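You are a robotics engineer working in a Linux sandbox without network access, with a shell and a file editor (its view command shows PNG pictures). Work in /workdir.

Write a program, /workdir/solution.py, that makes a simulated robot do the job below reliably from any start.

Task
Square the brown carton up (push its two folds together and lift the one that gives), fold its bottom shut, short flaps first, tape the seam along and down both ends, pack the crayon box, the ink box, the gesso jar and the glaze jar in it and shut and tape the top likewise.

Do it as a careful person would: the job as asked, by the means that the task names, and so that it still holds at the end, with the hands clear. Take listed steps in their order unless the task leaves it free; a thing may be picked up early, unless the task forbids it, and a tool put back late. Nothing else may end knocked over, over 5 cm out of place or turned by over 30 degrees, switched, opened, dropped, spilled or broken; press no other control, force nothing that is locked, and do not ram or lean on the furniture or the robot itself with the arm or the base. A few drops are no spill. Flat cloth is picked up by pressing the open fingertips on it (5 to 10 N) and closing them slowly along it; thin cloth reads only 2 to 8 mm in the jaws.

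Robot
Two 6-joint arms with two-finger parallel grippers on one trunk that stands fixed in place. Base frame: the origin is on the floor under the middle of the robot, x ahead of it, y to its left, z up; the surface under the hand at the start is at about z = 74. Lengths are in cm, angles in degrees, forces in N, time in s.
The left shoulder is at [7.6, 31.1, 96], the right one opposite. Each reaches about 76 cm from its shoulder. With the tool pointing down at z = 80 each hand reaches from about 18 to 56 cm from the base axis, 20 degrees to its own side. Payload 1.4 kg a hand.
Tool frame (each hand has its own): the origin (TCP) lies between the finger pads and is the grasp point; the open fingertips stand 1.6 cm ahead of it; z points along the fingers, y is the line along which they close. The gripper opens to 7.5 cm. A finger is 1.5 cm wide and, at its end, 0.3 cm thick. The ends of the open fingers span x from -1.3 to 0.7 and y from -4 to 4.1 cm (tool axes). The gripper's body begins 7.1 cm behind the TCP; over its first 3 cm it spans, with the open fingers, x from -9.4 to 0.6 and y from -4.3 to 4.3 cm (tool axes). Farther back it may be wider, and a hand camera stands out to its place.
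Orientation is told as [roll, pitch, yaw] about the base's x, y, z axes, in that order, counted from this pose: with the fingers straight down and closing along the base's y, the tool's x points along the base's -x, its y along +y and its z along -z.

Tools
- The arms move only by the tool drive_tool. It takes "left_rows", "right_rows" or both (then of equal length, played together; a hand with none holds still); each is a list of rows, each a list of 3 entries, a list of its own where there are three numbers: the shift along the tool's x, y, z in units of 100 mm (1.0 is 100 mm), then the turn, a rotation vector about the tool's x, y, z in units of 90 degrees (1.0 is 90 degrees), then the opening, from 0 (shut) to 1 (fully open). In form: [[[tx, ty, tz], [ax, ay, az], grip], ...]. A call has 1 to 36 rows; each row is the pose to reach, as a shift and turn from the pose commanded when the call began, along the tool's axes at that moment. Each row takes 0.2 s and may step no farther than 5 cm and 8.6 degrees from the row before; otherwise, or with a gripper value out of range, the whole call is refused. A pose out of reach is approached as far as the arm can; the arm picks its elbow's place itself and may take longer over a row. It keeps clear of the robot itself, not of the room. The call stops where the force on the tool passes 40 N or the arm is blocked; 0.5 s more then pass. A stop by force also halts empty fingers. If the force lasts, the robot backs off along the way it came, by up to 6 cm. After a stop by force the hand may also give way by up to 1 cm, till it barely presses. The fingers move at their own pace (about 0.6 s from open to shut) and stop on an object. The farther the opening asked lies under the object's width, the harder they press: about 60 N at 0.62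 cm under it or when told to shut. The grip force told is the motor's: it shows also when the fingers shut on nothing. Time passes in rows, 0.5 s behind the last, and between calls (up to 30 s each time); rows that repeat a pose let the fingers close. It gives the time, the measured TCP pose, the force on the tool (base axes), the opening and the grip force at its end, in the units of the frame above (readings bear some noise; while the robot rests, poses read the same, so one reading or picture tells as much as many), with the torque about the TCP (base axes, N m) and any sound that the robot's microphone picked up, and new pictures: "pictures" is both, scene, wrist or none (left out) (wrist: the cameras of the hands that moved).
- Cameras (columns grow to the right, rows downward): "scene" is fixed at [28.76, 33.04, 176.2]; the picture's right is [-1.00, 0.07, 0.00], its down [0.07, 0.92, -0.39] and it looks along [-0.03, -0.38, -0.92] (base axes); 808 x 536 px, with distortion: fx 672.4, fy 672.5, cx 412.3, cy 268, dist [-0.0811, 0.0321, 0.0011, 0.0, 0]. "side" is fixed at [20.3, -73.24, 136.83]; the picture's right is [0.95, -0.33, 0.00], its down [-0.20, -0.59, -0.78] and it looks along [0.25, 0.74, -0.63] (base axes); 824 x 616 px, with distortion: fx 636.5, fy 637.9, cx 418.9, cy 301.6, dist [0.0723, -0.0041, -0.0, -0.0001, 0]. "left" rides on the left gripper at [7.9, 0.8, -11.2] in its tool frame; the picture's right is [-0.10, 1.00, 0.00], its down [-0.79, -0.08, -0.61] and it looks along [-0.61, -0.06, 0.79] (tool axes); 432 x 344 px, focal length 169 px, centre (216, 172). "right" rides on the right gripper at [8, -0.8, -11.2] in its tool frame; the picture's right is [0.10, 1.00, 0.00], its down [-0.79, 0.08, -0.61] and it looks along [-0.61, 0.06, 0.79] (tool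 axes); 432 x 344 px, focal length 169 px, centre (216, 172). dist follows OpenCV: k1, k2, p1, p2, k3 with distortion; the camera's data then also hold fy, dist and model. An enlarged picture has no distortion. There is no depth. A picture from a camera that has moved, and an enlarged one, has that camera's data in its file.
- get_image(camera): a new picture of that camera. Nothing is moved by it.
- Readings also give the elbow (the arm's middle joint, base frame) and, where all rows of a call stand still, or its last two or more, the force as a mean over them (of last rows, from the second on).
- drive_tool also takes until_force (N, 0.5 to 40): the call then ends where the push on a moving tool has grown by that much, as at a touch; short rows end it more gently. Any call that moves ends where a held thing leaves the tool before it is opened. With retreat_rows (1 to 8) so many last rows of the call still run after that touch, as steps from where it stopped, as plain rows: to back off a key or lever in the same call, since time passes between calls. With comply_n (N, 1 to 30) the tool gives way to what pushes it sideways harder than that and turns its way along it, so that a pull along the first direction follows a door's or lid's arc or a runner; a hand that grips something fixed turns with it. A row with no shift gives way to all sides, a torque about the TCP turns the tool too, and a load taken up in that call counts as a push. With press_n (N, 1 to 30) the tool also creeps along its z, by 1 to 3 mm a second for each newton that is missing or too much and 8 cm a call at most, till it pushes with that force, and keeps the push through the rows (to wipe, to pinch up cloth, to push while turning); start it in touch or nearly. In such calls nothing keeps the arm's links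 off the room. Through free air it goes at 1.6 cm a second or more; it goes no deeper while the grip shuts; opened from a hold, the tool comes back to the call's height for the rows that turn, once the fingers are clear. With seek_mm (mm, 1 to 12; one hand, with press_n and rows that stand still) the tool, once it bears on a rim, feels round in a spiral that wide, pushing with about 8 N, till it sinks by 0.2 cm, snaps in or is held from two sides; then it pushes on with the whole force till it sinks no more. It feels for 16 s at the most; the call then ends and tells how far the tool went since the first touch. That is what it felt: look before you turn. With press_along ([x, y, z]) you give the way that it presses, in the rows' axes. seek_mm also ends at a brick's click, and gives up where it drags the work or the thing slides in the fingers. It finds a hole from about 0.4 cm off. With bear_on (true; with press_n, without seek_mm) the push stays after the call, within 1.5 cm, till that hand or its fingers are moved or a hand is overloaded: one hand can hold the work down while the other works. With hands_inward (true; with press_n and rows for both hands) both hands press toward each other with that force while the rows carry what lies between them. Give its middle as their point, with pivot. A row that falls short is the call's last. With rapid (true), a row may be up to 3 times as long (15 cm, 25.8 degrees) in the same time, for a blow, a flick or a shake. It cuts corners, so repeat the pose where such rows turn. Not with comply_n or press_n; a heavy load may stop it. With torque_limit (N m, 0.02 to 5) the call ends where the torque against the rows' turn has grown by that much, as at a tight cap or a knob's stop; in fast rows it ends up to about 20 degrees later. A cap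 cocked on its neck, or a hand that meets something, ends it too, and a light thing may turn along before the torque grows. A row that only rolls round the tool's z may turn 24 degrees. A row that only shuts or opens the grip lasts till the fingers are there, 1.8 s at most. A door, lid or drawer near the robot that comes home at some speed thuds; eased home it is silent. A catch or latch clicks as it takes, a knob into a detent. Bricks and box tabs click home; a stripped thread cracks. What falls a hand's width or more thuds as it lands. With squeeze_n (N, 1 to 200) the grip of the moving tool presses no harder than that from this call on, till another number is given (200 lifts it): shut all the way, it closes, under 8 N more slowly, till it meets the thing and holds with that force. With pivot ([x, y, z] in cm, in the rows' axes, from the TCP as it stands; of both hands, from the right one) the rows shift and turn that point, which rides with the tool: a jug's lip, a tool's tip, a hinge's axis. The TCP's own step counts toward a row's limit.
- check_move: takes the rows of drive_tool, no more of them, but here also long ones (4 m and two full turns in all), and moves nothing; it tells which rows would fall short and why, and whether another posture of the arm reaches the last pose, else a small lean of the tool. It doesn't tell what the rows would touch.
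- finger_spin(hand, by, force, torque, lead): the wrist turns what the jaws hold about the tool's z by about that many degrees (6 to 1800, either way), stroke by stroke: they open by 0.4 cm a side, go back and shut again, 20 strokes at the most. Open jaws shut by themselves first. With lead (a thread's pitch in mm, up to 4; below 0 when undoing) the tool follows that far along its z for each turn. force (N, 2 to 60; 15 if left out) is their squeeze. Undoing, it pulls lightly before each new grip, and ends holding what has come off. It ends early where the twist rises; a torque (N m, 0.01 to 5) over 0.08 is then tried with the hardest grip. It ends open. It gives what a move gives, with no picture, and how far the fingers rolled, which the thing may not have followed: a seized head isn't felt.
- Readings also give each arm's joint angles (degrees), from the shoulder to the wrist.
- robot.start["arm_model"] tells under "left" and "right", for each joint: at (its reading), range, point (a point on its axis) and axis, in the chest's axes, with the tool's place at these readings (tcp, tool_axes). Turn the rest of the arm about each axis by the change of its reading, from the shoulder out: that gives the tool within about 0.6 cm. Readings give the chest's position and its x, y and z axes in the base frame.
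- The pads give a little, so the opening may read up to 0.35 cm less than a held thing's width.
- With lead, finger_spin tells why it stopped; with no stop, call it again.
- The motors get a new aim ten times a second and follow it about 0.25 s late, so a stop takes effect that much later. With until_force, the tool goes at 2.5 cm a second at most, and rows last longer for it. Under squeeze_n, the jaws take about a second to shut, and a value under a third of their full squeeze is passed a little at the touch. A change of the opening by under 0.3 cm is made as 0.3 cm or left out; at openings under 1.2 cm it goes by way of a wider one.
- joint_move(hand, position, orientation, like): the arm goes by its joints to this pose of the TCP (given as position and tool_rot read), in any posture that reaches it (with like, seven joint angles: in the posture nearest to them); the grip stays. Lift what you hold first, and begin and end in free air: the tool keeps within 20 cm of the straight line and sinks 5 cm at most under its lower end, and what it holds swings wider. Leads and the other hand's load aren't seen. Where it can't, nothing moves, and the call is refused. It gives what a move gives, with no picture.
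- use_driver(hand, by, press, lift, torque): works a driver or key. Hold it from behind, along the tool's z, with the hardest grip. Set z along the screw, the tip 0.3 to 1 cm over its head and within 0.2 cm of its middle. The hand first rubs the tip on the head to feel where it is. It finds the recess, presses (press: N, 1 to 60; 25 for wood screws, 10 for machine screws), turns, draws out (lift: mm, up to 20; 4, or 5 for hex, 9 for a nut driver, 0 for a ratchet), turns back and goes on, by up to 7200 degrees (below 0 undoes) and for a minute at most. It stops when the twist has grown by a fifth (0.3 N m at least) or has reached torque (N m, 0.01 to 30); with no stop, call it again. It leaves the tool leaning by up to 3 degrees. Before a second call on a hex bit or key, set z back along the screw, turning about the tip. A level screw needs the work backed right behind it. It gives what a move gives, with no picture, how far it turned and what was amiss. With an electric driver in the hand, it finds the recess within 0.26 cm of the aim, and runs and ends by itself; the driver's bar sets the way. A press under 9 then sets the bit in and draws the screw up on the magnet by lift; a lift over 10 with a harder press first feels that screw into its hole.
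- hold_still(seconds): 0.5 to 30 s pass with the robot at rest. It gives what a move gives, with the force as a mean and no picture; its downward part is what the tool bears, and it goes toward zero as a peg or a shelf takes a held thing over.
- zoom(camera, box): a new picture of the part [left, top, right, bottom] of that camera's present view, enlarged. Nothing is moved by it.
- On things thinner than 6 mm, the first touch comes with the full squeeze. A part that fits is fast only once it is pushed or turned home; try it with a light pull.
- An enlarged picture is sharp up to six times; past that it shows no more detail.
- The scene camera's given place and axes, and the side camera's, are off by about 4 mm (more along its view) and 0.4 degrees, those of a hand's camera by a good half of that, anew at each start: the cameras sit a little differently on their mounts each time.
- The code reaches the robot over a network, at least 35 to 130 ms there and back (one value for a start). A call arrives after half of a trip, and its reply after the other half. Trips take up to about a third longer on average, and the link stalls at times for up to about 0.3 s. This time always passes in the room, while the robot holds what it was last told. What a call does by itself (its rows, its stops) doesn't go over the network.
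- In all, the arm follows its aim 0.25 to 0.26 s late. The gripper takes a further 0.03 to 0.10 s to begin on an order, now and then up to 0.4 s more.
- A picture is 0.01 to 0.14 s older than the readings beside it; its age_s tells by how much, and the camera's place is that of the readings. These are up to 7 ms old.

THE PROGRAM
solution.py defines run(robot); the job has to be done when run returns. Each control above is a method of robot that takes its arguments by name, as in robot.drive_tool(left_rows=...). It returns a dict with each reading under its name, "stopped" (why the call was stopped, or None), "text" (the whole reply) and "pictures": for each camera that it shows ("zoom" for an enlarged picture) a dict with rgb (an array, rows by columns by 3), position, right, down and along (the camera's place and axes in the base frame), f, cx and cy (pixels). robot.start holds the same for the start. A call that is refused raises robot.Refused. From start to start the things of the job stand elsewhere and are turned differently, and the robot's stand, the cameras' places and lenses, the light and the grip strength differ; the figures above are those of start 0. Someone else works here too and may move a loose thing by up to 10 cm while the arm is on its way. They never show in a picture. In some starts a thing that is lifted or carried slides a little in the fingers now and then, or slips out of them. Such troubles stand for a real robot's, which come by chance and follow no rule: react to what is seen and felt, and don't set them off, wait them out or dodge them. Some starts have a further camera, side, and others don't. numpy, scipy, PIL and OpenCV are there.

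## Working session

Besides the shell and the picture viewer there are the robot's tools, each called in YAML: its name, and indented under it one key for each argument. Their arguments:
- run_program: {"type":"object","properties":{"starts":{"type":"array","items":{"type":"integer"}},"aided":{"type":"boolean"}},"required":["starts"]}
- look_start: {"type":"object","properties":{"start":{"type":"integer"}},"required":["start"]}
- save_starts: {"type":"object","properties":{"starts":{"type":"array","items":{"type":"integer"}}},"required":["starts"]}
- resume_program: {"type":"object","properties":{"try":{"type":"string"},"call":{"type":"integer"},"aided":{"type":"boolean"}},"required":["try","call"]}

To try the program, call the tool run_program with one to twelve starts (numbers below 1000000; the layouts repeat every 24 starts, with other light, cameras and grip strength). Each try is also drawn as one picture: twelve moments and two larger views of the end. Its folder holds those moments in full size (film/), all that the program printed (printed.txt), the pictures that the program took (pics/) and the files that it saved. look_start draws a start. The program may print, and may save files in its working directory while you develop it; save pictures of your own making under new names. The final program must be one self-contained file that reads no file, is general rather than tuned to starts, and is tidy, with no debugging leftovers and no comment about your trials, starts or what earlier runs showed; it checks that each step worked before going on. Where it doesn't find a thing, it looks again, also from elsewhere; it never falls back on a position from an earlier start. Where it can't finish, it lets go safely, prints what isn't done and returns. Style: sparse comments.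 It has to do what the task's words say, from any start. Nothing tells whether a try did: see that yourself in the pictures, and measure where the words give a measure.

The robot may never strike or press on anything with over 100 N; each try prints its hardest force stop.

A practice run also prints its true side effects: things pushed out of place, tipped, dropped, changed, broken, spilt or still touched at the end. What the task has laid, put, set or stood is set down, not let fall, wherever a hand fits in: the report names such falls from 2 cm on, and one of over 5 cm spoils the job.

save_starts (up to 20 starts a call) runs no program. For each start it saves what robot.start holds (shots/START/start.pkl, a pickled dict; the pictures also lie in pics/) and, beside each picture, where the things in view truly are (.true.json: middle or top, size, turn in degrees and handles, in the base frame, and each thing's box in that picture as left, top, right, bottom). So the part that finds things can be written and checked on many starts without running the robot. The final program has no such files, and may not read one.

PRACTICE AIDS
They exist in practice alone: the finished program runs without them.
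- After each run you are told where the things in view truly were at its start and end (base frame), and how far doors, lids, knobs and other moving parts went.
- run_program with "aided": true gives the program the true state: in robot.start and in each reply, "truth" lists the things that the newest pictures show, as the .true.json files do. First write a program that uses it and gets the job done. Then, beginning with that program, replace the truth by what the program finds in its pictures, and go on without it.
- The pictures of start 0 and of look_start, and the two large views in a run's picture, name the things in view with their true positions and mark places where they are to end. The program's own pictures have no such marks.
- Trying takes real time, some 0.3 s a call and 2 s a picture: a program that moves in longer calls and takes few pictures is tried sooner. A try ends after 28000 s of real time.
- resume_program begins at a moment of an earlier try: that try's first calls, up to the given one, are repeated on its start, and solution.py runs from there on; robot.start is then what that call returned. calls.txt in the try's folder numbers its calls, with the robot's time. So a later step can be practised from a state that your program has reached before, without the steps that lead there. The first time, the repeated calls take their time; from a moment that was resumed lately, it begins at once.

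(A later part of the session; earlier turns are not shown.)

View /workdir/tmp/ov.png

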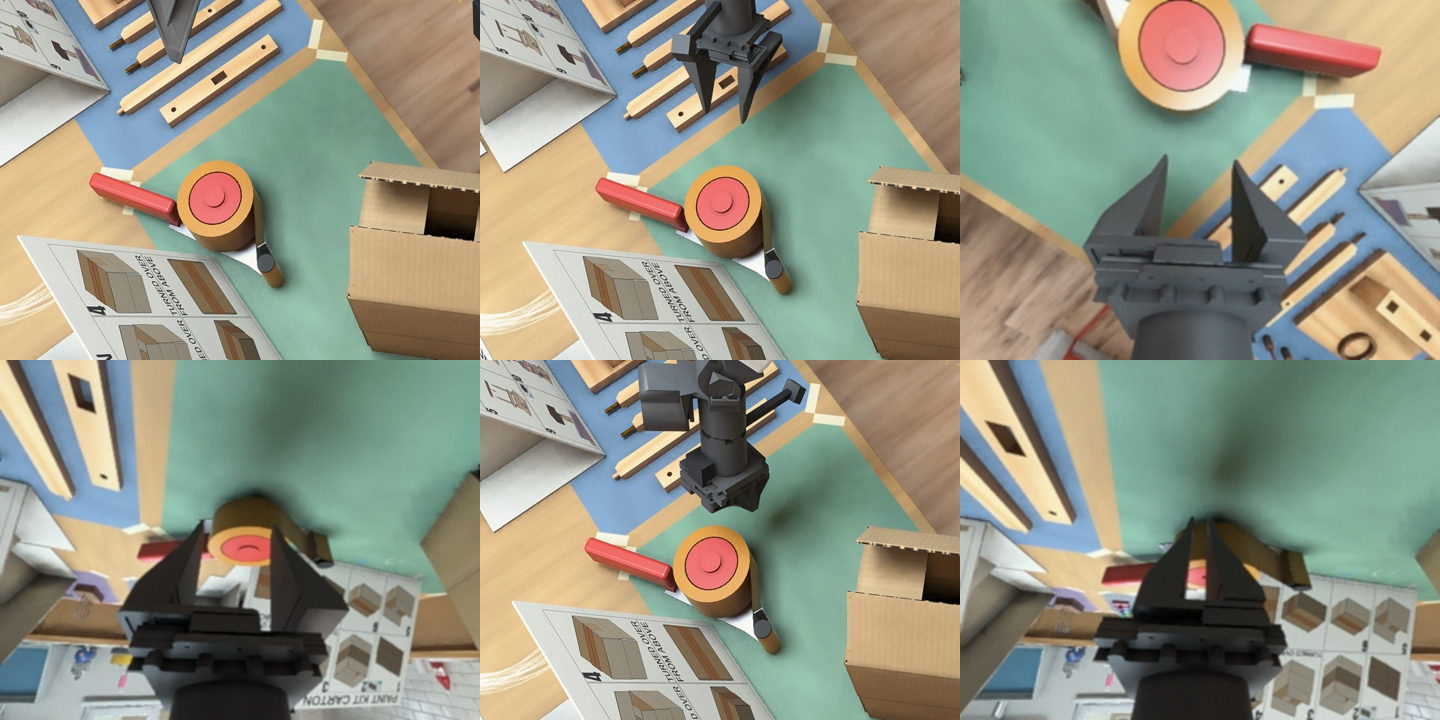

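```bash
cd /workdir && wc -l src/* && cat src/h_hold.py
```

```text
  228 src/a_geometry.py
  228 src/b_view.py
  189 src/c_rig.py
  108 src/d_calibrate.py
  138 src/e_things.py
  216 src/f_bench.py
  234 src/g_fold.py
  133 src/h_hold.py
  200 src/i_tape.py
  118 src/j_pack.py
  121 src/k_job.py
 1913 total


# ---------------------------------------------------------------- picking up and setting down

def backed(T):
    """The pose from which a grip is approached."""
    return moved(T, 4 * EZ - 4 * T[:3, 2])


class Handler(Folder):
    astray = None

    def __init__(self, robot):
        super().__init__(robot)
        self.held = {}

    def opening(self, thing):
        return min(1.0, (thing.width + 3.2) / SPAN)

    def grip_room(self, side, thing, grip, blocks, x=None):
        T = thing.frame(x) @ grip
        above = carried(T, PALM)[:, 2] - PALM[:, 3] - self.table
        return min(above.min(), self.merit(side, [T, backed(T), moved(T, 8 * EZ)], blocks, self.opening(thing), load=PALM[:0]))

    def hold(self, side, thing, grip):
        self.held[side], self.astray = (thing, grip), None
        self.rig.load[side] = carried(inv(grip), thing.balls)
        self.rig.weight[side] = thing.weight[0] * EZ, at(inv(grip), thing.weight[1])

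    def unload(self, side):
        self.held.pop(side, None)
        self.rig.load[side], self.rig.weight[side] = None, (ZERO, ZERO)

    def holds(self, side):
        return side in self.held and self.rig.width(side) > self.held[side][0].width - 1.2

    def check_hold(self, side):
        if not self.holds(side):
            raise Trouble(f'the {self.held[side][0].name} slipped out of the fingers')

    def grasp(self, side, thing, pick_grip):
        """Shuts the jaws on a thing; pick_grip() gives the hand's pose in its frame, for where it is now."""
        rig = self.rig
        self.park(OTHER[side])
        rig.grip[side] = self.opening(thing)
        self.hover(thing, lambda: {side: backed(thing.frame() @ pick_grip())})
        grip = pick_grip()
        T = thing.frame() @ grip
        rig.glide({side: backed(T)}, {side: moved(T, 2.5 * EZ)}, cm=1.5, rest=1)
        above, self.astray = rig.tcp(side), thing
        rig.glide({side: T}, cm=1, rest=1)
        if apart(above, rig.tcp(side))[0] < 1.85:
            raise Trouble(f'the fingers came down on the {thing.name}')
        rig.settle({side: T}, {side: TIP}, 0.15)
        if not -0.7 < rig.jaws(side, 0.0, squeeze_n=200 if thing is self.gun else 45) - thing.width < 0.9:
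            raise Trouble(f'the fingers missed the {thing.name}')
        self.hold(side, thing, grip)
        return grip

    def lift(self, side):
        T = self.rig.aim(side)
        self.rig.glide({side: moved(T, 2 * EZ)}, cm=0.4, deg=2, rest=1)
        self.check_hold(side)
        self.rig.glide({side: moved(T, 8 * EZ)}, cm=1.5)
        self.check_hold(side)

    def let_go(self, side, opening):
        self.unload(side)
        self.rig.glide({side: self.rig.tcp(side)}, rest=1)
        self.rig.jaws(side, opening)

    def set_down(self, side, x=None):
        """Sets what the hand holds on the table, by default where it came from, if need be turned a little."""
        rig, (thing, grip) = self.rig, self.held[side]
        places = [(thing.x if x is None else x) + [0, 0, turn, 0] for turn in (0, 4, -4, 8, -8, 14, -14)]
        x = best(places, lambda x: self.grip_room(side, thing, grip, [], x), 0.3)[1]
        T = thing.frame(x) @ grip
        self.travel(side, moved(T, 8 * EZ))
        rig.glide({side: moved(T, 2 * EZ)}, cm=1.5)
        self.check_hold(side)
        rig.glide({side: moved(T, -0.3 * EZ)}, cm=0.4, rest=1)
        self.let_go(side, self.opening(thing))
        thing.x = x
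        rig.glide({side: moved(T, 3 * EZ)}, {side: backed(T)}, cm=1.5)

    def recover(self):
        """Frees both hands, backs them away from what they may touch, and finds what has got away from them."""
        for side, (thing, grip) in list(self.held.items()):
            if not self.holds(side):
                thing.x[:2], self.astray = (self.rig.stop[side] @ inv(grip))[:2, 3], thing
                self.unload(side)
        self.withdraw()
        for side in list(self.held):
            self.set_down(side)
        thing, self.astray = self.astray, None
        if thing:
            self.find_fallen(thing)

    def find_fallen(self, thing):
        self.rig.wait(2)
        if thing is self.gun:
            return self.see(thing)
        for swerve in (0, 40, -30):
            views = self.look_round(np.r_[thing.x[:2], self.table], 30, swerve)
            self.carton.x = self.carton.fit(views, 4, 9)[0]
            ways = ways_of(thing)
            self.loose.remove(thing)
            for way in ways:
                way.x = thing.x.copy()
                way.x, way.quality = self.fit(way, views, 14, 90)
            found = max(ways, key=lambda way: way.quality)
            note('fallen', [(way.x, way.quality) for way in ways])
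            self.loose.insert(0, found if found.quality > 1.5 * FOUND else thing)
            if found.quality > 1.5 * FOUND:
                return
            if self.inside(thing):
                return self.loose.remove(thing)
        self.see(thing)

    def inside(self, thing):
        """Whether the thing is seen in the carton: at rest on its floor, or else by its colour."""
        floor = Thing.frame(self.carton)
        self.park('left')
        self.watch('right', floor[:3, 3], bearing(self.rig.arm['right'].base - floor[:3, 3]), (3, 10))
        view, walls = self.rig.view('right', floor[:3, 3], 16), self.carton.parts()
        for way in ways_of(thing):
            way.x = self.carton.x[:4] + [0, 0, 90, 0.5]
            edge, colour, _ = way.shape(way.fit([view], 9, 90, walls)[0], walls).quality([view])
            note('inside', thing.name, edge, colour)
            if edge > 1.5 * FOUND and colour > -0.5:
                return True
        X, Y = np.mgrid[-7.5:8:0.5, -10.5:11:0.5]
        return (view.sample(view.colour(thing.colour), at(floor, np.dstack([X, Y, np.full(X.shape, 3.5)]))) > 0).sum() / 4 > 12
```

```bash
cd /workdir && cat src/i_tape.py
```

```text
# ---------------------------------------------------------------- taping

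# The hand on the gun's handle: grips to turn it on the table, and the grip to work with.
TURNING = [tool(HANDLE + [along, 0, -0.5], pitch=pitch) for along, pitch in ((3.5, 20), (3.5, 28), (2, 35), (0, 40))]
WORKING = pose(HANDLE + [3.5, 0, -0.7], axes([sin(25), 0, -cos(25)], EX))
# Where the roller's middle runs, from the middle of the seam, and how hard it has to press for the tape to stick.
END, TOP, LOW, PRESS = LENGTH / 2 + BOARD + ROLLER_RADIUS, BOARD + ROLLER_RADIUS, -7.0, 5.0
HEEL = TIP + 0.6 * EX


class Taper(Handler):
    gun_home = None

    def gun_way(self, goal):
        """The gun is drawn back before it turns, and turned before it is pushed home."""
        A, B = (self.gun.frame(x) @ self.held['right'][1] for x in (None, goal))
        late = 2.0 if B[0, 3] < A[0, 3] else 0.5
        return [pose(blend(A, B, s)[:3, 3], blend(A, B, s ** late)[:3, :3]) for s in np.linspace(0, 1, 7)]

    def slide_gun(self, pick_goal):
        """Turns the gun on the table, for the wrist cannot take the working grip the way it lies."""
        rig, gun = self.rig, self.gun
        room = lambda grip: min(self.grip_room('right', gun, grip, [self.board()], x) for x in (gun.x, self.gun_home))
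        self.grasp('right', gun, lambda: choose(TURNING, room, 1, 'take the tape gun'))
        if self.gun_home is None:
            self.gun_home = gun.x.copy()
        goal = pick_goal()
        way = self.gun_way(goal)
        rig.glide(*[{'right': moved(T, 0.2 * EZ)} for T in way], {'right': way[-1]}, cm=1, deg=4)
        gun.x = goal.copy()
        self.let_go('right', self.opening(gun))
        rig.glide({'right': moved(way[-1], 3 * EZ)}, {'right': backed(way[-1])}, cm=1.5)

    def gun_dock(self):
        gun, turning = self.held['right']
        beyond_mat = Block(np.eye(4), [0, -150, 0], [150, self.right - 6, self.table + 2])
        others = [self.board(), beyond_mat, Block(self.carton.frame(), [-9, -12, -20], [9, 12, 20])] + [thing.shape() for thing in self.loose]
        pivot = at(gun.frame(self.gun_home), turning[:3, 3])

        def dock(dx, dy, yaw):
            return np.array([*(pivot + [dx, dy, 0] - rot(EZ, yaw) @ turning[:3, 3])[:2], yaw, self.table])

        def room(x):
            swept = np.vstack([carried(T @ inv(turning), gun.balls) for T in self.gun_way(x)[2:]])
            return min(*(self.grip_room('right', gun, grip, others, x) for grip in (turning, WORKING)),
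                       at(gun.frame(x), HANDLE)[0] - self.front - 2, *(block.gap(swept) - 0.5 for block in others))

        docks = [dock(dx, dy, yaw) for dx in (-4, -7, -2, -10, 0, -13, -16) for dy in (0, 2, -1.5, 4) for yaw in (36, 30, 42, 24, 50)]
        return choose(docks, room, 1.2, 'turn the tape gun')

    def take_gun(self):
        if self.gun_home is None or self.grip_room('right', self.gun, WORKING, self.neighbours(self.gun)) < 0:
            self.slide_gun(self.gun_dock)
        self.grasp('right', self.gun, lambda: WORKING)
        self.lift('right')

    def gauge_gun(self):
        """Measures how the gun sits in the hand, as the cameras see it."""
        T, (gun, grip) = self.rig.tcp('right'), self.held['right']
        place = lambda x: T @ nudge([0, 0, 0, 0, x[6], 0]) @ inv(grip) @ nudge(x[:6])
        build = lambda x: Shape([(solid, place(x)) for solid in gun.solids], self.carton.parts())
        views = self.look(place(np.zeros(7))[:3, 3], 20)
        slips = [[along, 0, down, 0, 0, 0, turn] for along in (0, 1, -1) for down in (0, -0.8, -1.6, -2.4) for turn in (0, -5, 5)]
        x = max(slips, key=lambda x: build(np.array(x, float)).score(views, 0.5)[0])
        x = refine(build, x, views, [1, 1, 1, 3, 3, 3, 4])
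        note('gauge', x, np.array(build(x).quality(views)), len(views))
        if build(x).quality(views)[0] < FOUND or norm(at(inv(place(x)), T[:3, 3]) - grip[:3, 3]) > 1.4:
            raise Trouble('the tape gun does not sit well in the hand')
        self.hold('right', gun, inv(place(x)) @ T)

    def roller(self, rim, grip, y, z, lean, force=(0, 0)):
        """The right hand with the roller at y, z from the middle of the seam, the handle leaning the way of the tape."""
        T = rim @ pose([0, y, z], rot(EX, -lean) @ axes(-EX, -EZ)) @ pose(-ROLLER) @ grip
        return self.push('right', T, rim[:3, 1:3] @ force, at(inv(grip), ROLLER))

    def astride(self, rim, z, force=0.0):
        """The open left hand on both long flaps."""
        return self.push('left', rim @ tool([0, 5 + 0.4 * max(z - 7, 0), z], -90, 55, point=HEEL), -force * EZ, HEEL)

    def aside(self, rim, z, force=0.0):
        """The shut left hand on the carton's far left corner, out of the gun's way."""
        return self.push('left', rim @ tool([6.5, 8, z], -140, 50, twist=-30, point=HEEL), -force * EZ, HEEL)

    def taping_room(self, spot):
        rim, left, blocks = self.carton.rim(spot), self.rig.arm['left'], self.neighbours(self.carton, self.gun)
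        lefts = [self.aside(rim, 0), self.aside(rim, 3), self.aside(rim, 0, 22), self.astride(rim, 11), self.astride(rim, 0, 18)]
        stations = [(-END - 5, LOW, 0), (-END, LOW, 0, (PRESS, 0)), (-END - 0.5, 0.5, 0), (-END - 2.5, 4, 15),
                    (END + 1.6, TOP, 55), (END + 1.6, -2, 55), (END + 10, LOW, 5)]
        rights = [self.roller(rim, WORKING, *station) for station in stations]
        holder = left.balls(left.joints(lefts[0]))
        return min(self.merit('left', lefts, blocks), self.merit('right', rights, [], 0.3, holder + [0, 0, 0, 3]),
                   self.merit('right', rights, blocks, 0.3, holder, carried(inv(WORKING), self.gun.balls)))

    def taping_spot(self, tilt):
        """Where the carton can be taped, and drawn to by its far flap."""
        blocks = self.neighbours(self.carton)
        pinches = lambda spot: [self.flap_pinch(self.carton.rim(spot), FAR, tilt, 42, out) for out in (0, 6)]
        room = lambda spot: min(self.taping_room(spot), self.merit('left', pinches(spot), blocks))
        return choose(self.spots(False, *TAPING), room, 1, 'tape the carton')

    def tape(self):
        """Runs tape up the right end, along the seam and down the left end, while the left hand holds the carton down."""
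        rig, carton = self.rig, self.carton
        roller = lambda *where: {'right': self.roller(carton.rim(), self.held['right'][1], *where)}
        astride = lambda *where: {'left': self.astride(carton.rim(), *where)}
        aside = lambda *where: {'left': self.aside(carton.rim(), *where)}
        roller_is = lambda: at(inv(carton.rim()) @ rig.tcp('right') @ inv(self.held['right'][1]), ROLLER)[1:]

        def bear_down(hand, force):
            rig.glide(hand(3), cm=1.5)
            rig.glide(hand(2, 3), hand(BOARD, force), cm=0.7, rest=1)
            note('hold', at(inv(carton.rim()) @ rig.tcp('left'), HEEL))
            if abs(at(inv(carton.rim()) @ rig.tcp('left'), HEEL)[2]) > 1:
                raise Trouble('the left hand does not bear on the flaps')

        def set_roller(y, z, lean, force):
            rig.glide(roller(y, z, lean), roller(y, z, lean, force), cm=0.5, deg=2, rest=2)
            note('set', roller_is(), rig.heard)
            if norm(roller_is() - (y, z)) > 2.2:
                raise Trouble('the roller does not bear on the carton')
            return roller_is()

        def roll(*stations):
            rig.glide(*[roller(*station) for station in stations], cm=0.6, deg=2.5, rest=1)
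            note('rolled', roller_is(), rig.heard)
            self.check_hold('right')
            if 'rip' not in rig.heard:
                raise Trouble('the tape does not stick')

        low = -5.2 if self.taped else LOW
        self.make_room(self.taping_room, TAPING, -1)
        self.take_gun()
        rig.grip['left'] = 1.0
        self.hover(carton, lambda: {**astride(11), **roller(-END - 5, low, 0)})
        self.gauge_gun()
        rig.glide(astride(7), cm=1.5)
        bear_down(astride, 18)
        try:
            rig.glide(roller(-END - 1.5, low, 0), cm=1.5)
            y = set_roller(-END, low, 0, (PRESS, 0))[0]
            roll((y, low, 0, (PRESS, 0)), (y, -0.7, 0, (PRESS, 0)))
            rig.glide(roller(y, 0, 0, (1.5, 0)), roller(y, TOP + 0.3, 8), roller(-LENGTH / 2 + 1, TOP + 0.6, 0), cm=0.6, deg=2)
            z = set_roller(-LENGTH / 2 + 1, TOP, 0, (0, -1.5 * PRESS))[1]
            roll((-LENGTH / 2 + 1, z, 0, (0, -1.5 * PRESS)), (-3, z, 0, (0.5, -1.5 * PRESS)))
            rig.glide(astride(BOARD), astride(3), cm=1.5)
            rig.grip['left'] = 0.0
            bear_down(aside, 22)
            roll((4, z, 30, (0.5, -1.3 * PRESS)), (LENGTH / 2 - 1, z, 55, (0.5, -PRESS)))
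            rig.glide(roller(LENGTH / 2, z, 55, (0.5, -1)), roller(END + 1.6, z, 55), roller(END + 1.6, -2, 55), cm=0.6, deg=2, rest=2)
            y = set_roller(END, -2, 55, (-PRESS, -0.5))[0]
            roll((y, -2, 55, (-PRESS, -0.5)), (y, low, 55, (-PRESS, -0.5)))
            for out in range(0, 13, 2):
                rig.glide(roller(END + out, low, max(55 - 5 * out, 0)), cm=0.7, deg=3)
                if 'snap' in rig.heard:
                    break
            note('cut', out, rig.heard)
            carton.x[5:] = 90
        finally:
            self.leave_carton()
        self.set_down('right')

    def seam_taped(self):
        """Whether the flaps lie flat, and no stretch of the seam or of its ends is seen to be bare."""
        carton = self.carton
        views = self.inspect()
        carton.scan(views, LONG, (90, 58, 50, 42, 34))
        if carton.x[5 + FAR] < 90:
            carton.x[[5 + flap for flap in SHORT]] = 70
            return False
        carton.x[5:] = 90
        right_end = at(carton.rim(), -END * EY)
        self.watch('right', right_end, carton.x[2] - 135, (45, 55, 35), 45)
        views = views + [self.rig.view('right', right_end, 15)]
        stretches = [((0, y, BOARD), EZ) for y in np.linspace(-9.5, 9.5, 7)]
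        stretches += [((0, end * (LENGTH / 2 + BOARD), z), end * EY) for end in (1, -1) for z in (-1.2, -3)]
        seen = np.full(len(stretches), np.nan)
        for view in views:
            rim, redness = carton.rim(carton.fit([view], 1.4, 0)[0]), np.log(cv2.blur(view.rgb, (5, 5)) + 5.0) @ [1, 0, -1]
            for i, (p, normal) in enumerate(stretches):
                P = at(rim, [p + off * normal + np.outer([-4.2, -1.1, 1.1, 4.2], EX) for off in (0, 0.4, -0.4)])
                if unit(view.eye - P[0, 1]) @ rim[:3, :3] @ normal > 0.25 and view.sample(view.unhidden(), P).min() > 0.9:
                    # Tape is redder than the card on both sides of it.
                    card, tape, more_tape, more_card = view.sample(redness, P).T
                    seen[i] = np.fmax(seen[i], np.minimum(tape - card, more_tape - more_card).max())
        note('tape', seen)
        return not (seen < 0.12).any()

    def leave_carton(self):
        """Takes the gun off whichever face it is on, so far that the tape is cut, and lifts the left hand."""
        rig, rim, grip = self.rig, self.carton.rim(), self.held['right'][1]
        roller = lambda *where: {'right': self.roller(rim, grip, *where)}
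        gun = inv(rim) @ rig.tcp('right') @ inv(grip)
        (_, y, z), lean = at(gun, ROLLER), max(bearing(-gun[2:0:-1, 0]), 15)
        y += 2 * np.sign(y) * (abs(y) > LENGTH / 2)
        rig.glide({'right': rig.tcp('right')}, roller(y, z, lean), cm=1)
        rig.glide({'left': rig.tcp('left')}, {'left': backed(rig.tcp('left'))}, cm=1.5)
        self.park('left')
        rig.glide(roller(y, 4, lean), roller(0, 10, 10), cm=2)
```

```bash
cd /workdir && cat src/f_bench.py && cat src/e_things.py
```

```text
# ---------------------------------------------------------------- the bench: what is where

UNSEEN = [Block(np.eye(4), [15, -100, 0], [150, 100, 80]), Block(pose([53, 0, 74], rot(EY, 30)), [0, -60, 0], [20, 25, 34])]
FOUND = 0.3


def best(options, merit, enough):
    """The first option that is good enough, else the best one, each with its merit before it."""
    found = (-np.inf, None)
    for option in options:
        found = max(found, (merit(option), option), key=lambda entry: entry[0])
        if found[0] >= enough:
            break
    return found


def choose(options, merit, enough, what):
    value, option = best(options, merit, enough)
    if value < -1:
        raise Trouble(f'there is no room or reach to {what}')
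    return option


class Touched:
    """A shape that the fingertips may touch, and the rest of the arm not."""

    def __init__(self, shape):
        self.gap = lambda balls: shape.gap(balls[balls[:, 3] > 1.05])


class Bench:
    def __init__(self, robot):
        self.rig = Rig(robot)
        self.carton, self.gun, self.leaflet, self.loose = Carton(), tape_gun(), Leaflet(), [ways[0] for ways in goods()]
        self.table, self.mat, self.front, self.right = 74.0, None, None, None

    def survey(self):
        views = calibrate(self.rig, UNSEEN)
        votes, grid = colour_plan(views, 'mat', self.table)
        cells = grid[ndimage.binary_opening(votes > 0.6)]
        if len(cells) < 300:
            raise Trouble('the mat is not to be seen')
        self.mat = np.array([cells.min(0), cells.max(0)])
        self.front, self.right = self.mat[0]
        things = [self.carton, self.gun, *self.loose]
        for thing in things:
            self.discover(thing, views)
        self.table = np.median([thing.fit(views, 0, 0, steps=[*thing.steps[:3], 1])[0][3] for thing in things[1:]]) + 0.05
        self.leaflet.x[:2] = self.front + 31, self.mat[:, 1].mean()
        for thing in things + [self.leaflet]:
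            thing.x[3] = self.table
        self.leaflet.x, quality = self.leaflet.fit(views, 12, 15)
        if quality < FOUND:
            self.see(self.leaflet)

    def inland(self, P):
        """How far points lie inside the mat's edges."""
        return np.minimum(P[..., :2] - self.mat[0], self.mat[1] - P[..., :2]).min(-1)

    def others(self, thing):
        return [other for other in [self.carton, self.gun, *self.loose] if other is not thing and other.x[3]]

    def fit(self, thing, views, reach, turn):
        """Like the thing's own fit, but minding what hides it, where the others are and where the mat ends."""
        x, quality = thing.fit(views, reach, turn, self.carton.parts() if self.carton in self.others(thing) else [])
        alone = all(norm(x[:2] - other.x[:2]) > 3 for other in self.others(thing) if other is not self.carton)
        return x, quality * alone * (1 if self.inland(x) > -5 else 0.6)

    def discover(self, thing, views):
        """Seeks a thing all over the table, by its colour first."""
        middle = np.array([self.front + 16, -15, self.table])
        for attempt in range(3):
            votes, grid = colour_plan(views, thing.colour, self.table + thing.top)
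            for other in self.others(thing):
                votes[(norm(grid[:, :, None] - other.shape().faces[::2, :2]) < 2).any(2)] = 0
            votes = ndimage.uniform_filter(votes * (0.4 + (self.inland(grid) >= 0)), (24, 30) if thing is self.carton else 5)
            fits = []
            for _ in range(4 + 4 * attempt):
                thing.x = np.r_[grid.reshape(-1, 2)[votes.argmax()], 0, self.table, thing.x[4:]]
                votes[norm(grid - thing.x[:2]) < 7] = 0
                fits.append(self.fit(thing, views, *((7, 60) if thing is self.carton else (3.5, 180))))
                thing.x, quality = max(fits, key=lambda entry: entry[1])
                if quality > 1.5 * FOUND:
                    break
            if quality > FOUND:
                return
            views = views + self.look_round(middle + [0, 25 * (-1) ** attempt, 0], 45, 30 * attempt)
        raise Trouble(f'the {thing.name} is not to be seen')

    def blocks(self, carton=True):
        """What a travelling hand keeps clear of: the table with all that is low, the leaflet and the carton."""
        if not self.leaflet.x[3]:
            return UNSEEN
        K = self.carton.frame()
        outline = at(inv(K), self.carton.shape().edges)
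        blocks = [Block(np.eye(4), [self.front - 3, -100, 0], [150, 100, self.table + 5]), self.board()]
        return blocks + [Block(K, outline.min(0), outline.max(0))] * carton

    def board(self):
        return Block(self.leaflet.frame(), [0, -21, -25], [30.2, 21, 0])

    def neighbours(self, *others):
        """What a working hand keeps clear of."""
        return [self.board()] + [thing.shape() for thing in [self.gun, self.carton, *self.loose] if thing not in others]

    def merit(self, side, poses, blocks, grip=0.0, other=None, load=None):
        """The least room, in cm, that these poses leave to the blocks and to the joints' ends."""
        arm = self.rig.arm[side]
        return min(min(arm.margin(q) / 3 - 1, self.rig.clearance(side, q, blocks, other, grip, load)) for q in map(arm.joints, poses))

    def travel(self, side, T):
        self.rig.travel(side, T, self.blocks())

    def watch(self, side, target, home, slants=(45, 35, 55, 25), glance=0):
        """Takes a hand to where its camera sees the target from about the bearing `home`, by `glance` to its left."""
        rig, blocks, other = self.rig, self.blocks(), self.rig.balls(OTHER[side]) + [0, 0, 0, 5]
        options = [tool(target + far * rot(EZ, way) @ rot(EY, slant)[:, 2], way + 180 - glance, slant - 14, point=rig.mount[side][:3, 3])
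                   for way in home + np.array([0, 20, -20, 45, -45, 75, -75]) for slant in slants for far in (40, 34, 46, 28)]
        room, T = best(options, lambda T: self.merit(side, [T], blocks, rig.grip[side], other), 3)
        self.travel(side, T if room > 0 else PARK[side])

    def look(self, target, radius):
        """Pictures from each camera that has the target before it."""
        rig, views = self.rig, []
        for camera, lens in rig.lens.items():
            view = lens.at(rig.camera_pose(camera))
            if (abs(view.pixels(target) / view.size - 0.5) < 0.5).all() and (camera == 'scene' or norm(view.eye - target) < 60):
                views.append(rig.view(camera, target, radius))
        return views or [rig.view('scene')]

    def look_round(self, target, radius, swerve=0):
        for side in SIGN:
            if self.rig.load[side] is None and norm(self.rig.arm[side].base - target) < 78:
                self.watch(side, target, bearing(self.rig.arm[side].base - target) - SIGN[side] * (20 - swerve))
        return self.look(target, radius)

    def see(self, thing, reach=11, views=None):
        """Finds a thing near where it was, if need be from elsewhere. Returns the pictures that showed it."""
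        middle = thing.shape().middle
        radius = reach + norm(thing.shape().edges - middle).max() * 0.8
        views = views or self.look(middle, radius)
        for looks, swerve in enumerate((0, 40, -30, None)):
            x, quality = self.fit(thing, views, reach, 60 if looks else 20)
            if quality > FOUND - 0.025 * looks * (thing is self.carton):
                thing.x = x
                return views
            if swerve is not None:
                views = self.look_round(middle, radius + 10, swerve)
        if not thing.colour:
            raise Trouble(f'the {thing.name} is not to be seen')
        self.discover(thing, views + [self.rig.view('scene')])
        return views

    def park(self, *sides):
        for side in sides:
            self.travel(side, PARK[side])

    def hover(self, thing, poses):
        """Takes hands to their poses(), which depend on where the thing is, until it is seen to have stayed there."""
        for _ in range(4):
            before, aims = thing.frame(), poses()
            for side, T in aims.items():
                self.travel(side, T)
            self.see(thing)
            shift, turn = apart(before, thing.frame())
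            if shift < 2 and turn < 10:
                for side, T in poses().items():
                    if np.max(np.array(apart(self.rig.aim(side), T)) / [2, 10]) > 1:
                        self.travel(side, T)
                return
        raise Trouble(f'the {thing.name} does not stay in its place')

    def inspect(self, flaps=(), corner=False):
        """Looks the carton over, with the hands out of the way, and measures the angles named."""
        carton = self.carton
        views = self.look_round(carton.shape().middle, 28)
        if corner:
            fits = []
            for carton.x[4] in (90, 70, 45, 20, 2):
                fits.append(carton.fit(views, 12, 21))
            carton.x = max(fits, key=lambda entry: entry[1])[0]
        carton.x = carton.fit(views, 9, 21)[0]
        for flap in flaps:
            carton.scan(views, [flap], np.arange(-18, 95, 4))
        self.see(carton, 2, views)
        return views

    def spots(self, lying, wish=(41, -12), yaws=(0,)):
        """Places (x, y, yaw) near the wish that leave the squared carton room to lie or to stand, the best first."""
        depth = 2 * FLAP + HEIGHT if lying else WIDTH + 1
        others = np.vstack([thing.shape().edges for thing in [self.gun, self.leaflet, *self.loose]])
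        others = others[others[:, 2] < self.table + 5.5]

        def worth(p):
            beyond = abs(at(inv(level([*p[:2], 0], p[2])), others)[:, :2]) - np.array([depth, LENGTH + 1]) / 2
            room = (norm(np.maximum(beyond, 0)) + np.minimum(beyond.max(1), 0)).min()
            return 4 * min(room, 2) + 0.6 * min(room, 4.5) + 1.5 * min(p[0] - 7.5 - self.front, 0) - 0.4 * norm(p[:2] - wish)

        places = sorted(np.array(list(product(np.arange(35.0, 54), np.arange(-28.0, -4, 1.5), yaws))), key=worth, reverse=True)
        return [p for p in places[:100 * len(yaws)] if worth(p) > worth(places[0]) - 5]

    def ranked(self, room, wish, yaws):
        """Those places, led by the ones that have enough room(spot) for a step."""
        return sorted(self.spots(False, wish, yaws), key=lambda spot: max(1 - room(spot), 0))

    def withdraw(self):
        """Opens the jaws a little and backs empty hands away from what they may touch."""
        rig = self.rig
        for side in SIGN:
            T = rig.tcp(side)
            if rig.load[side] is None and rig.clearance(side, rig.arm[side].joints(T), self.blocks()) < 1:
                rig.jaws(side, min(1.0, max(rig.grip[side], rig.width(side) / SPAN + 0.15)))
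                options = [moved(T, 3 * unit(rise * EZ - T[:3, 2])) for rise in (0.3, 1, 0)]
                rig.glide({side: T}, {side: max(options, key=lambda T: self.merit(side, [T], []))}, cm=1.5)


# ---------------------------------------------------------------- the things

class Thing:
    """Something that rests on the table. Its state `x` begins with x, y, yaw and the table's height.

    `width` is what the jaws read on it, `balls` cover it, and `weight` is a force with the point where it acts.
    """

    def __init__(self, name, solids, colour, top, spin, width=0.0, balls=None, weight=(1.0, ZERO), rest=np.eye(4)):
        self.name, self.solids, self.colour, self.top, self.spin = name, solids, colour, top, spin
        self.width, self.balls, self.weight, self.rest = width, balls, weight, rest
        self.length = max((np.ptp(solid.edges[:, 0]) for solid in solids), default=0)
        self.x = np.zeros(4)
        self.steps = [1, 1, spin, 0]

    def frame(self, x=None):
        x = self.x if x is None else x
        return level([x[0], x[1], x[3]], x[2])

    def parts(self, x=None):
        return [(solid, self.frame(x) @ self.rest) for solid in self.solids]

    def shape(self, x=None, screens=()):
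        return Shape(self.parts(x), screens)

    def fit(self, views, reach, turn, screens=(), steps=None):
        """The state near the known one that suits the pictures best, and how well it does."""
        build = lambda x: self.shape(x, screens)
        views = clearest(build(self.x), views, 5)
        x = sweep(build, self.x, views[:3], reach, turn if self.spin else 0, self.spin or 1)
        x = refine(build, x, views, steps or self.steps)
        edge, colour, sight = build(x).quality(views)
        return x, edge * (sight > 0.25) + 0.25 * min(colour, 0)


def box(name, size, colour):
    """The ways in which a box can rest: flat, and on its side."""
    ways = []
    for half in np.array([size, np.take(size, [0, 2, 1])]) / 2:
        balls = beads(half * [-0.6, 0, 1], half * [0.6, 0, 1], half[1:].max(), 3)
        ways.append(Thing(name, [slab(half * [-1, -1, 0], half * [1, 1, 2], colour, 0.5)], colour, 2 * half[2], 10, 2 * half[1], balls))
    return ways


def jar(name, colour):
    """The ways in which a jar can rest: upright, and on its side."""
    return [Thing(name, [drum((0, 0), 2.5, 0, 4, colour, 0.5)], colour, 4.0, 0, 5.0, np.array([(0, 0, 2, 2.7)])),
            Thing(name, [drum((0, 0), 2.5, -2, 2, None, 0.5)], colour, 5.0, 10, 4.0, np.array([(0, 0, 2.5, 2.7)]),
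                  rest=pose(2.5 * EZ, rot(EX, 90)))]


class Leaflet(Thing):
    def __init__(self):
        super().__init__('leaflet', [slab((0, -21, -0.3), (30.2, 21, 0), None, 1.5)], None, 26.2, 3)

    def frame(self, x=None):
        return super().frame(x) @ pose(R=rot(EY, -60))


# The tape gun as it lies, from under the middle of its roll; x runs from the handle toward the roller.
HANDLE, ROLLER, ROLLER_RADIUS = np.array([-12.6, -2.6, 2.8]), np.array([10.55, -6.0, 2.8]), 1.15


def tape_gun():
    solids = [slab(HANDLE - [6.4, 0.98, 1.55], HANDLE + [6.4, 0.98, 1.7], 'red', 0.7), drum((0, 0), 5.35, 0.4, 5.2, 'tape', 0.7),
              drum((0, 0), 3.77, 0.3, 5.3, 'red', 0.7), drum(ROLLER[:2], ROLLER_RADIUS, 0.35, 5.25, 'dark', 0.5)]
    balls = np.array([(x, -2.6, 2.8, 2.0) for x in (-17.4, -14.6, -11.6, -8.6, -5.6)]
                     + [(3 * cos(a), 3 * sin(a), 2.8, 2.9) for a in range(0, 360, 52)]
                     + [(*p, z, 1.5) for p in ((6.4, -4.1), (6.4, -1.6), (10.3, -5.6)) for z in (1.3, 4.2)] + [(9.4, -3.4, 1.1, 1.1)])
    return Thing('tape gun', solids, 'red', 5.3, 4, 2.0, balls, (4.8, np.array([-2.6, -1.1, 2.8])))


def goods():
    return [box('crayon box', (10.5, 5.0, 2.4), 'blue'), box('ink box', (9.5, 4.5, 3.6), 'red'),
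            jar('gesso jar', 'white'), jar('glaze jar', 'yellow')]


def ways_of(thing):
    return next(ways for ways in goods() if ways[0].name == thing.name)


LENGTH, WIDTH, HEIGHT, FLAP, BOARD = 22.0, 16.0, 10.1, 8.0, 0.35
FAR, RIGHT, NEAR, LEFT = range(4)
SHORT, LONG = (LEFT, RIGHT), (NEAR, FAR)
WALLS = {size: slab((0, -HEIGHT / 2, 0), (size, HEIGHT / 2, BOARD), 'card', 1.0) for size in (LENGTH, WIDTH)}
FLAPS = {size: slab((0.3, 0, 0), (size - 0.3, FLAP, BOARD), 'card', 1.0) for size in (LENGTH, WIDTH)}


class Carton(Thing):
    """Its state goes on with the corner's angle (90 is square) and how far each upper flap is folded in.

    While it lies on its side, the flaps that point away from the robot count as the upper ones.
    """

    def __init__(self):
        super().__init__('carton', [], 'card', 1.0, 3)
        self.x = np.array([0, 0, 0, 0, 2.0, 0, 0, 0, 0])
        self.lying, self.lower = True, np.zeros(4)
        self.steps = [1, 1, 3, 0, 4, 0, 0, 0, 0]

    def frame(self, x=None):
        """About its middle: y along it, z through it toward the upper flaps."""
        x = self.x if x is None else x
        if self.lying:
            return super().frame(x) @ pose((BOARD + WIDTH / 2 * sin(x[4])) * EZ, rot(EY, 90))
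        return super().frame(x) @ pose((HEIGHT / 2 + max(BOARD, FLAP * cos(self.lower[FAR]))) * EZ)

    def rim(self, spot=()):
        return self.frame(np.r_[spot, self.x[len(spot):]]) @ pose(HEIGHT / 2 * EZ)

    def parts(self, x=None):
        x = self.x if x is None else x
        across = np.array([-sin(x[4]), -cos(x[4]), 0]) * WIDTH
        T, start, parts = self.frame(x), (LENGTH * EY - across) / 2, []
        for side, size, up, down in zip((-LENGTH * EY, across, LENGTH * EY, -across), (LENGTH, WIDTH) * 2, x[5:], self.lower):
            wall = T @ pose(start, np.column_stack([unit(side), -EZ, np.cross(EZ, unit(side))]))
            hinge = HEIGHT / 2 - (BOARD if size == WIDTH else 0)
            parts += [(WALLS[size], wall), (FLAPS[size], wall @ pose([0, hinge, 0], rot(EX, -down))),
                      (FLAPS[size], wall @ pose([size, -hinge, 0], rot(EZ, 180) @ rot(EX, -up)))]
            start = start + side
        return parts

    def bent(self, flaps, angle):
        """Its shape with some upper flaps at another angle."""
        x = self.x.copy()
        x[[5 + flap for flap in flaps]] = angle
        return self.shape(x)

    def scan(self, views, flaps, angles):
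        """Sets these upper flaps to whichever of the angles suits the pictures best."""
        self.x[[5 + flap for flap in flaps]] = max(angles, key=lambda angle: self.bent(flaps, angle).explains(views))

    def tip_over(self):
        if self.lying:
            self.x[4:], self.lower = [180 - self.x[4], *self.lower], self.x[5:].copy()
        self.lying = not self.lying
```

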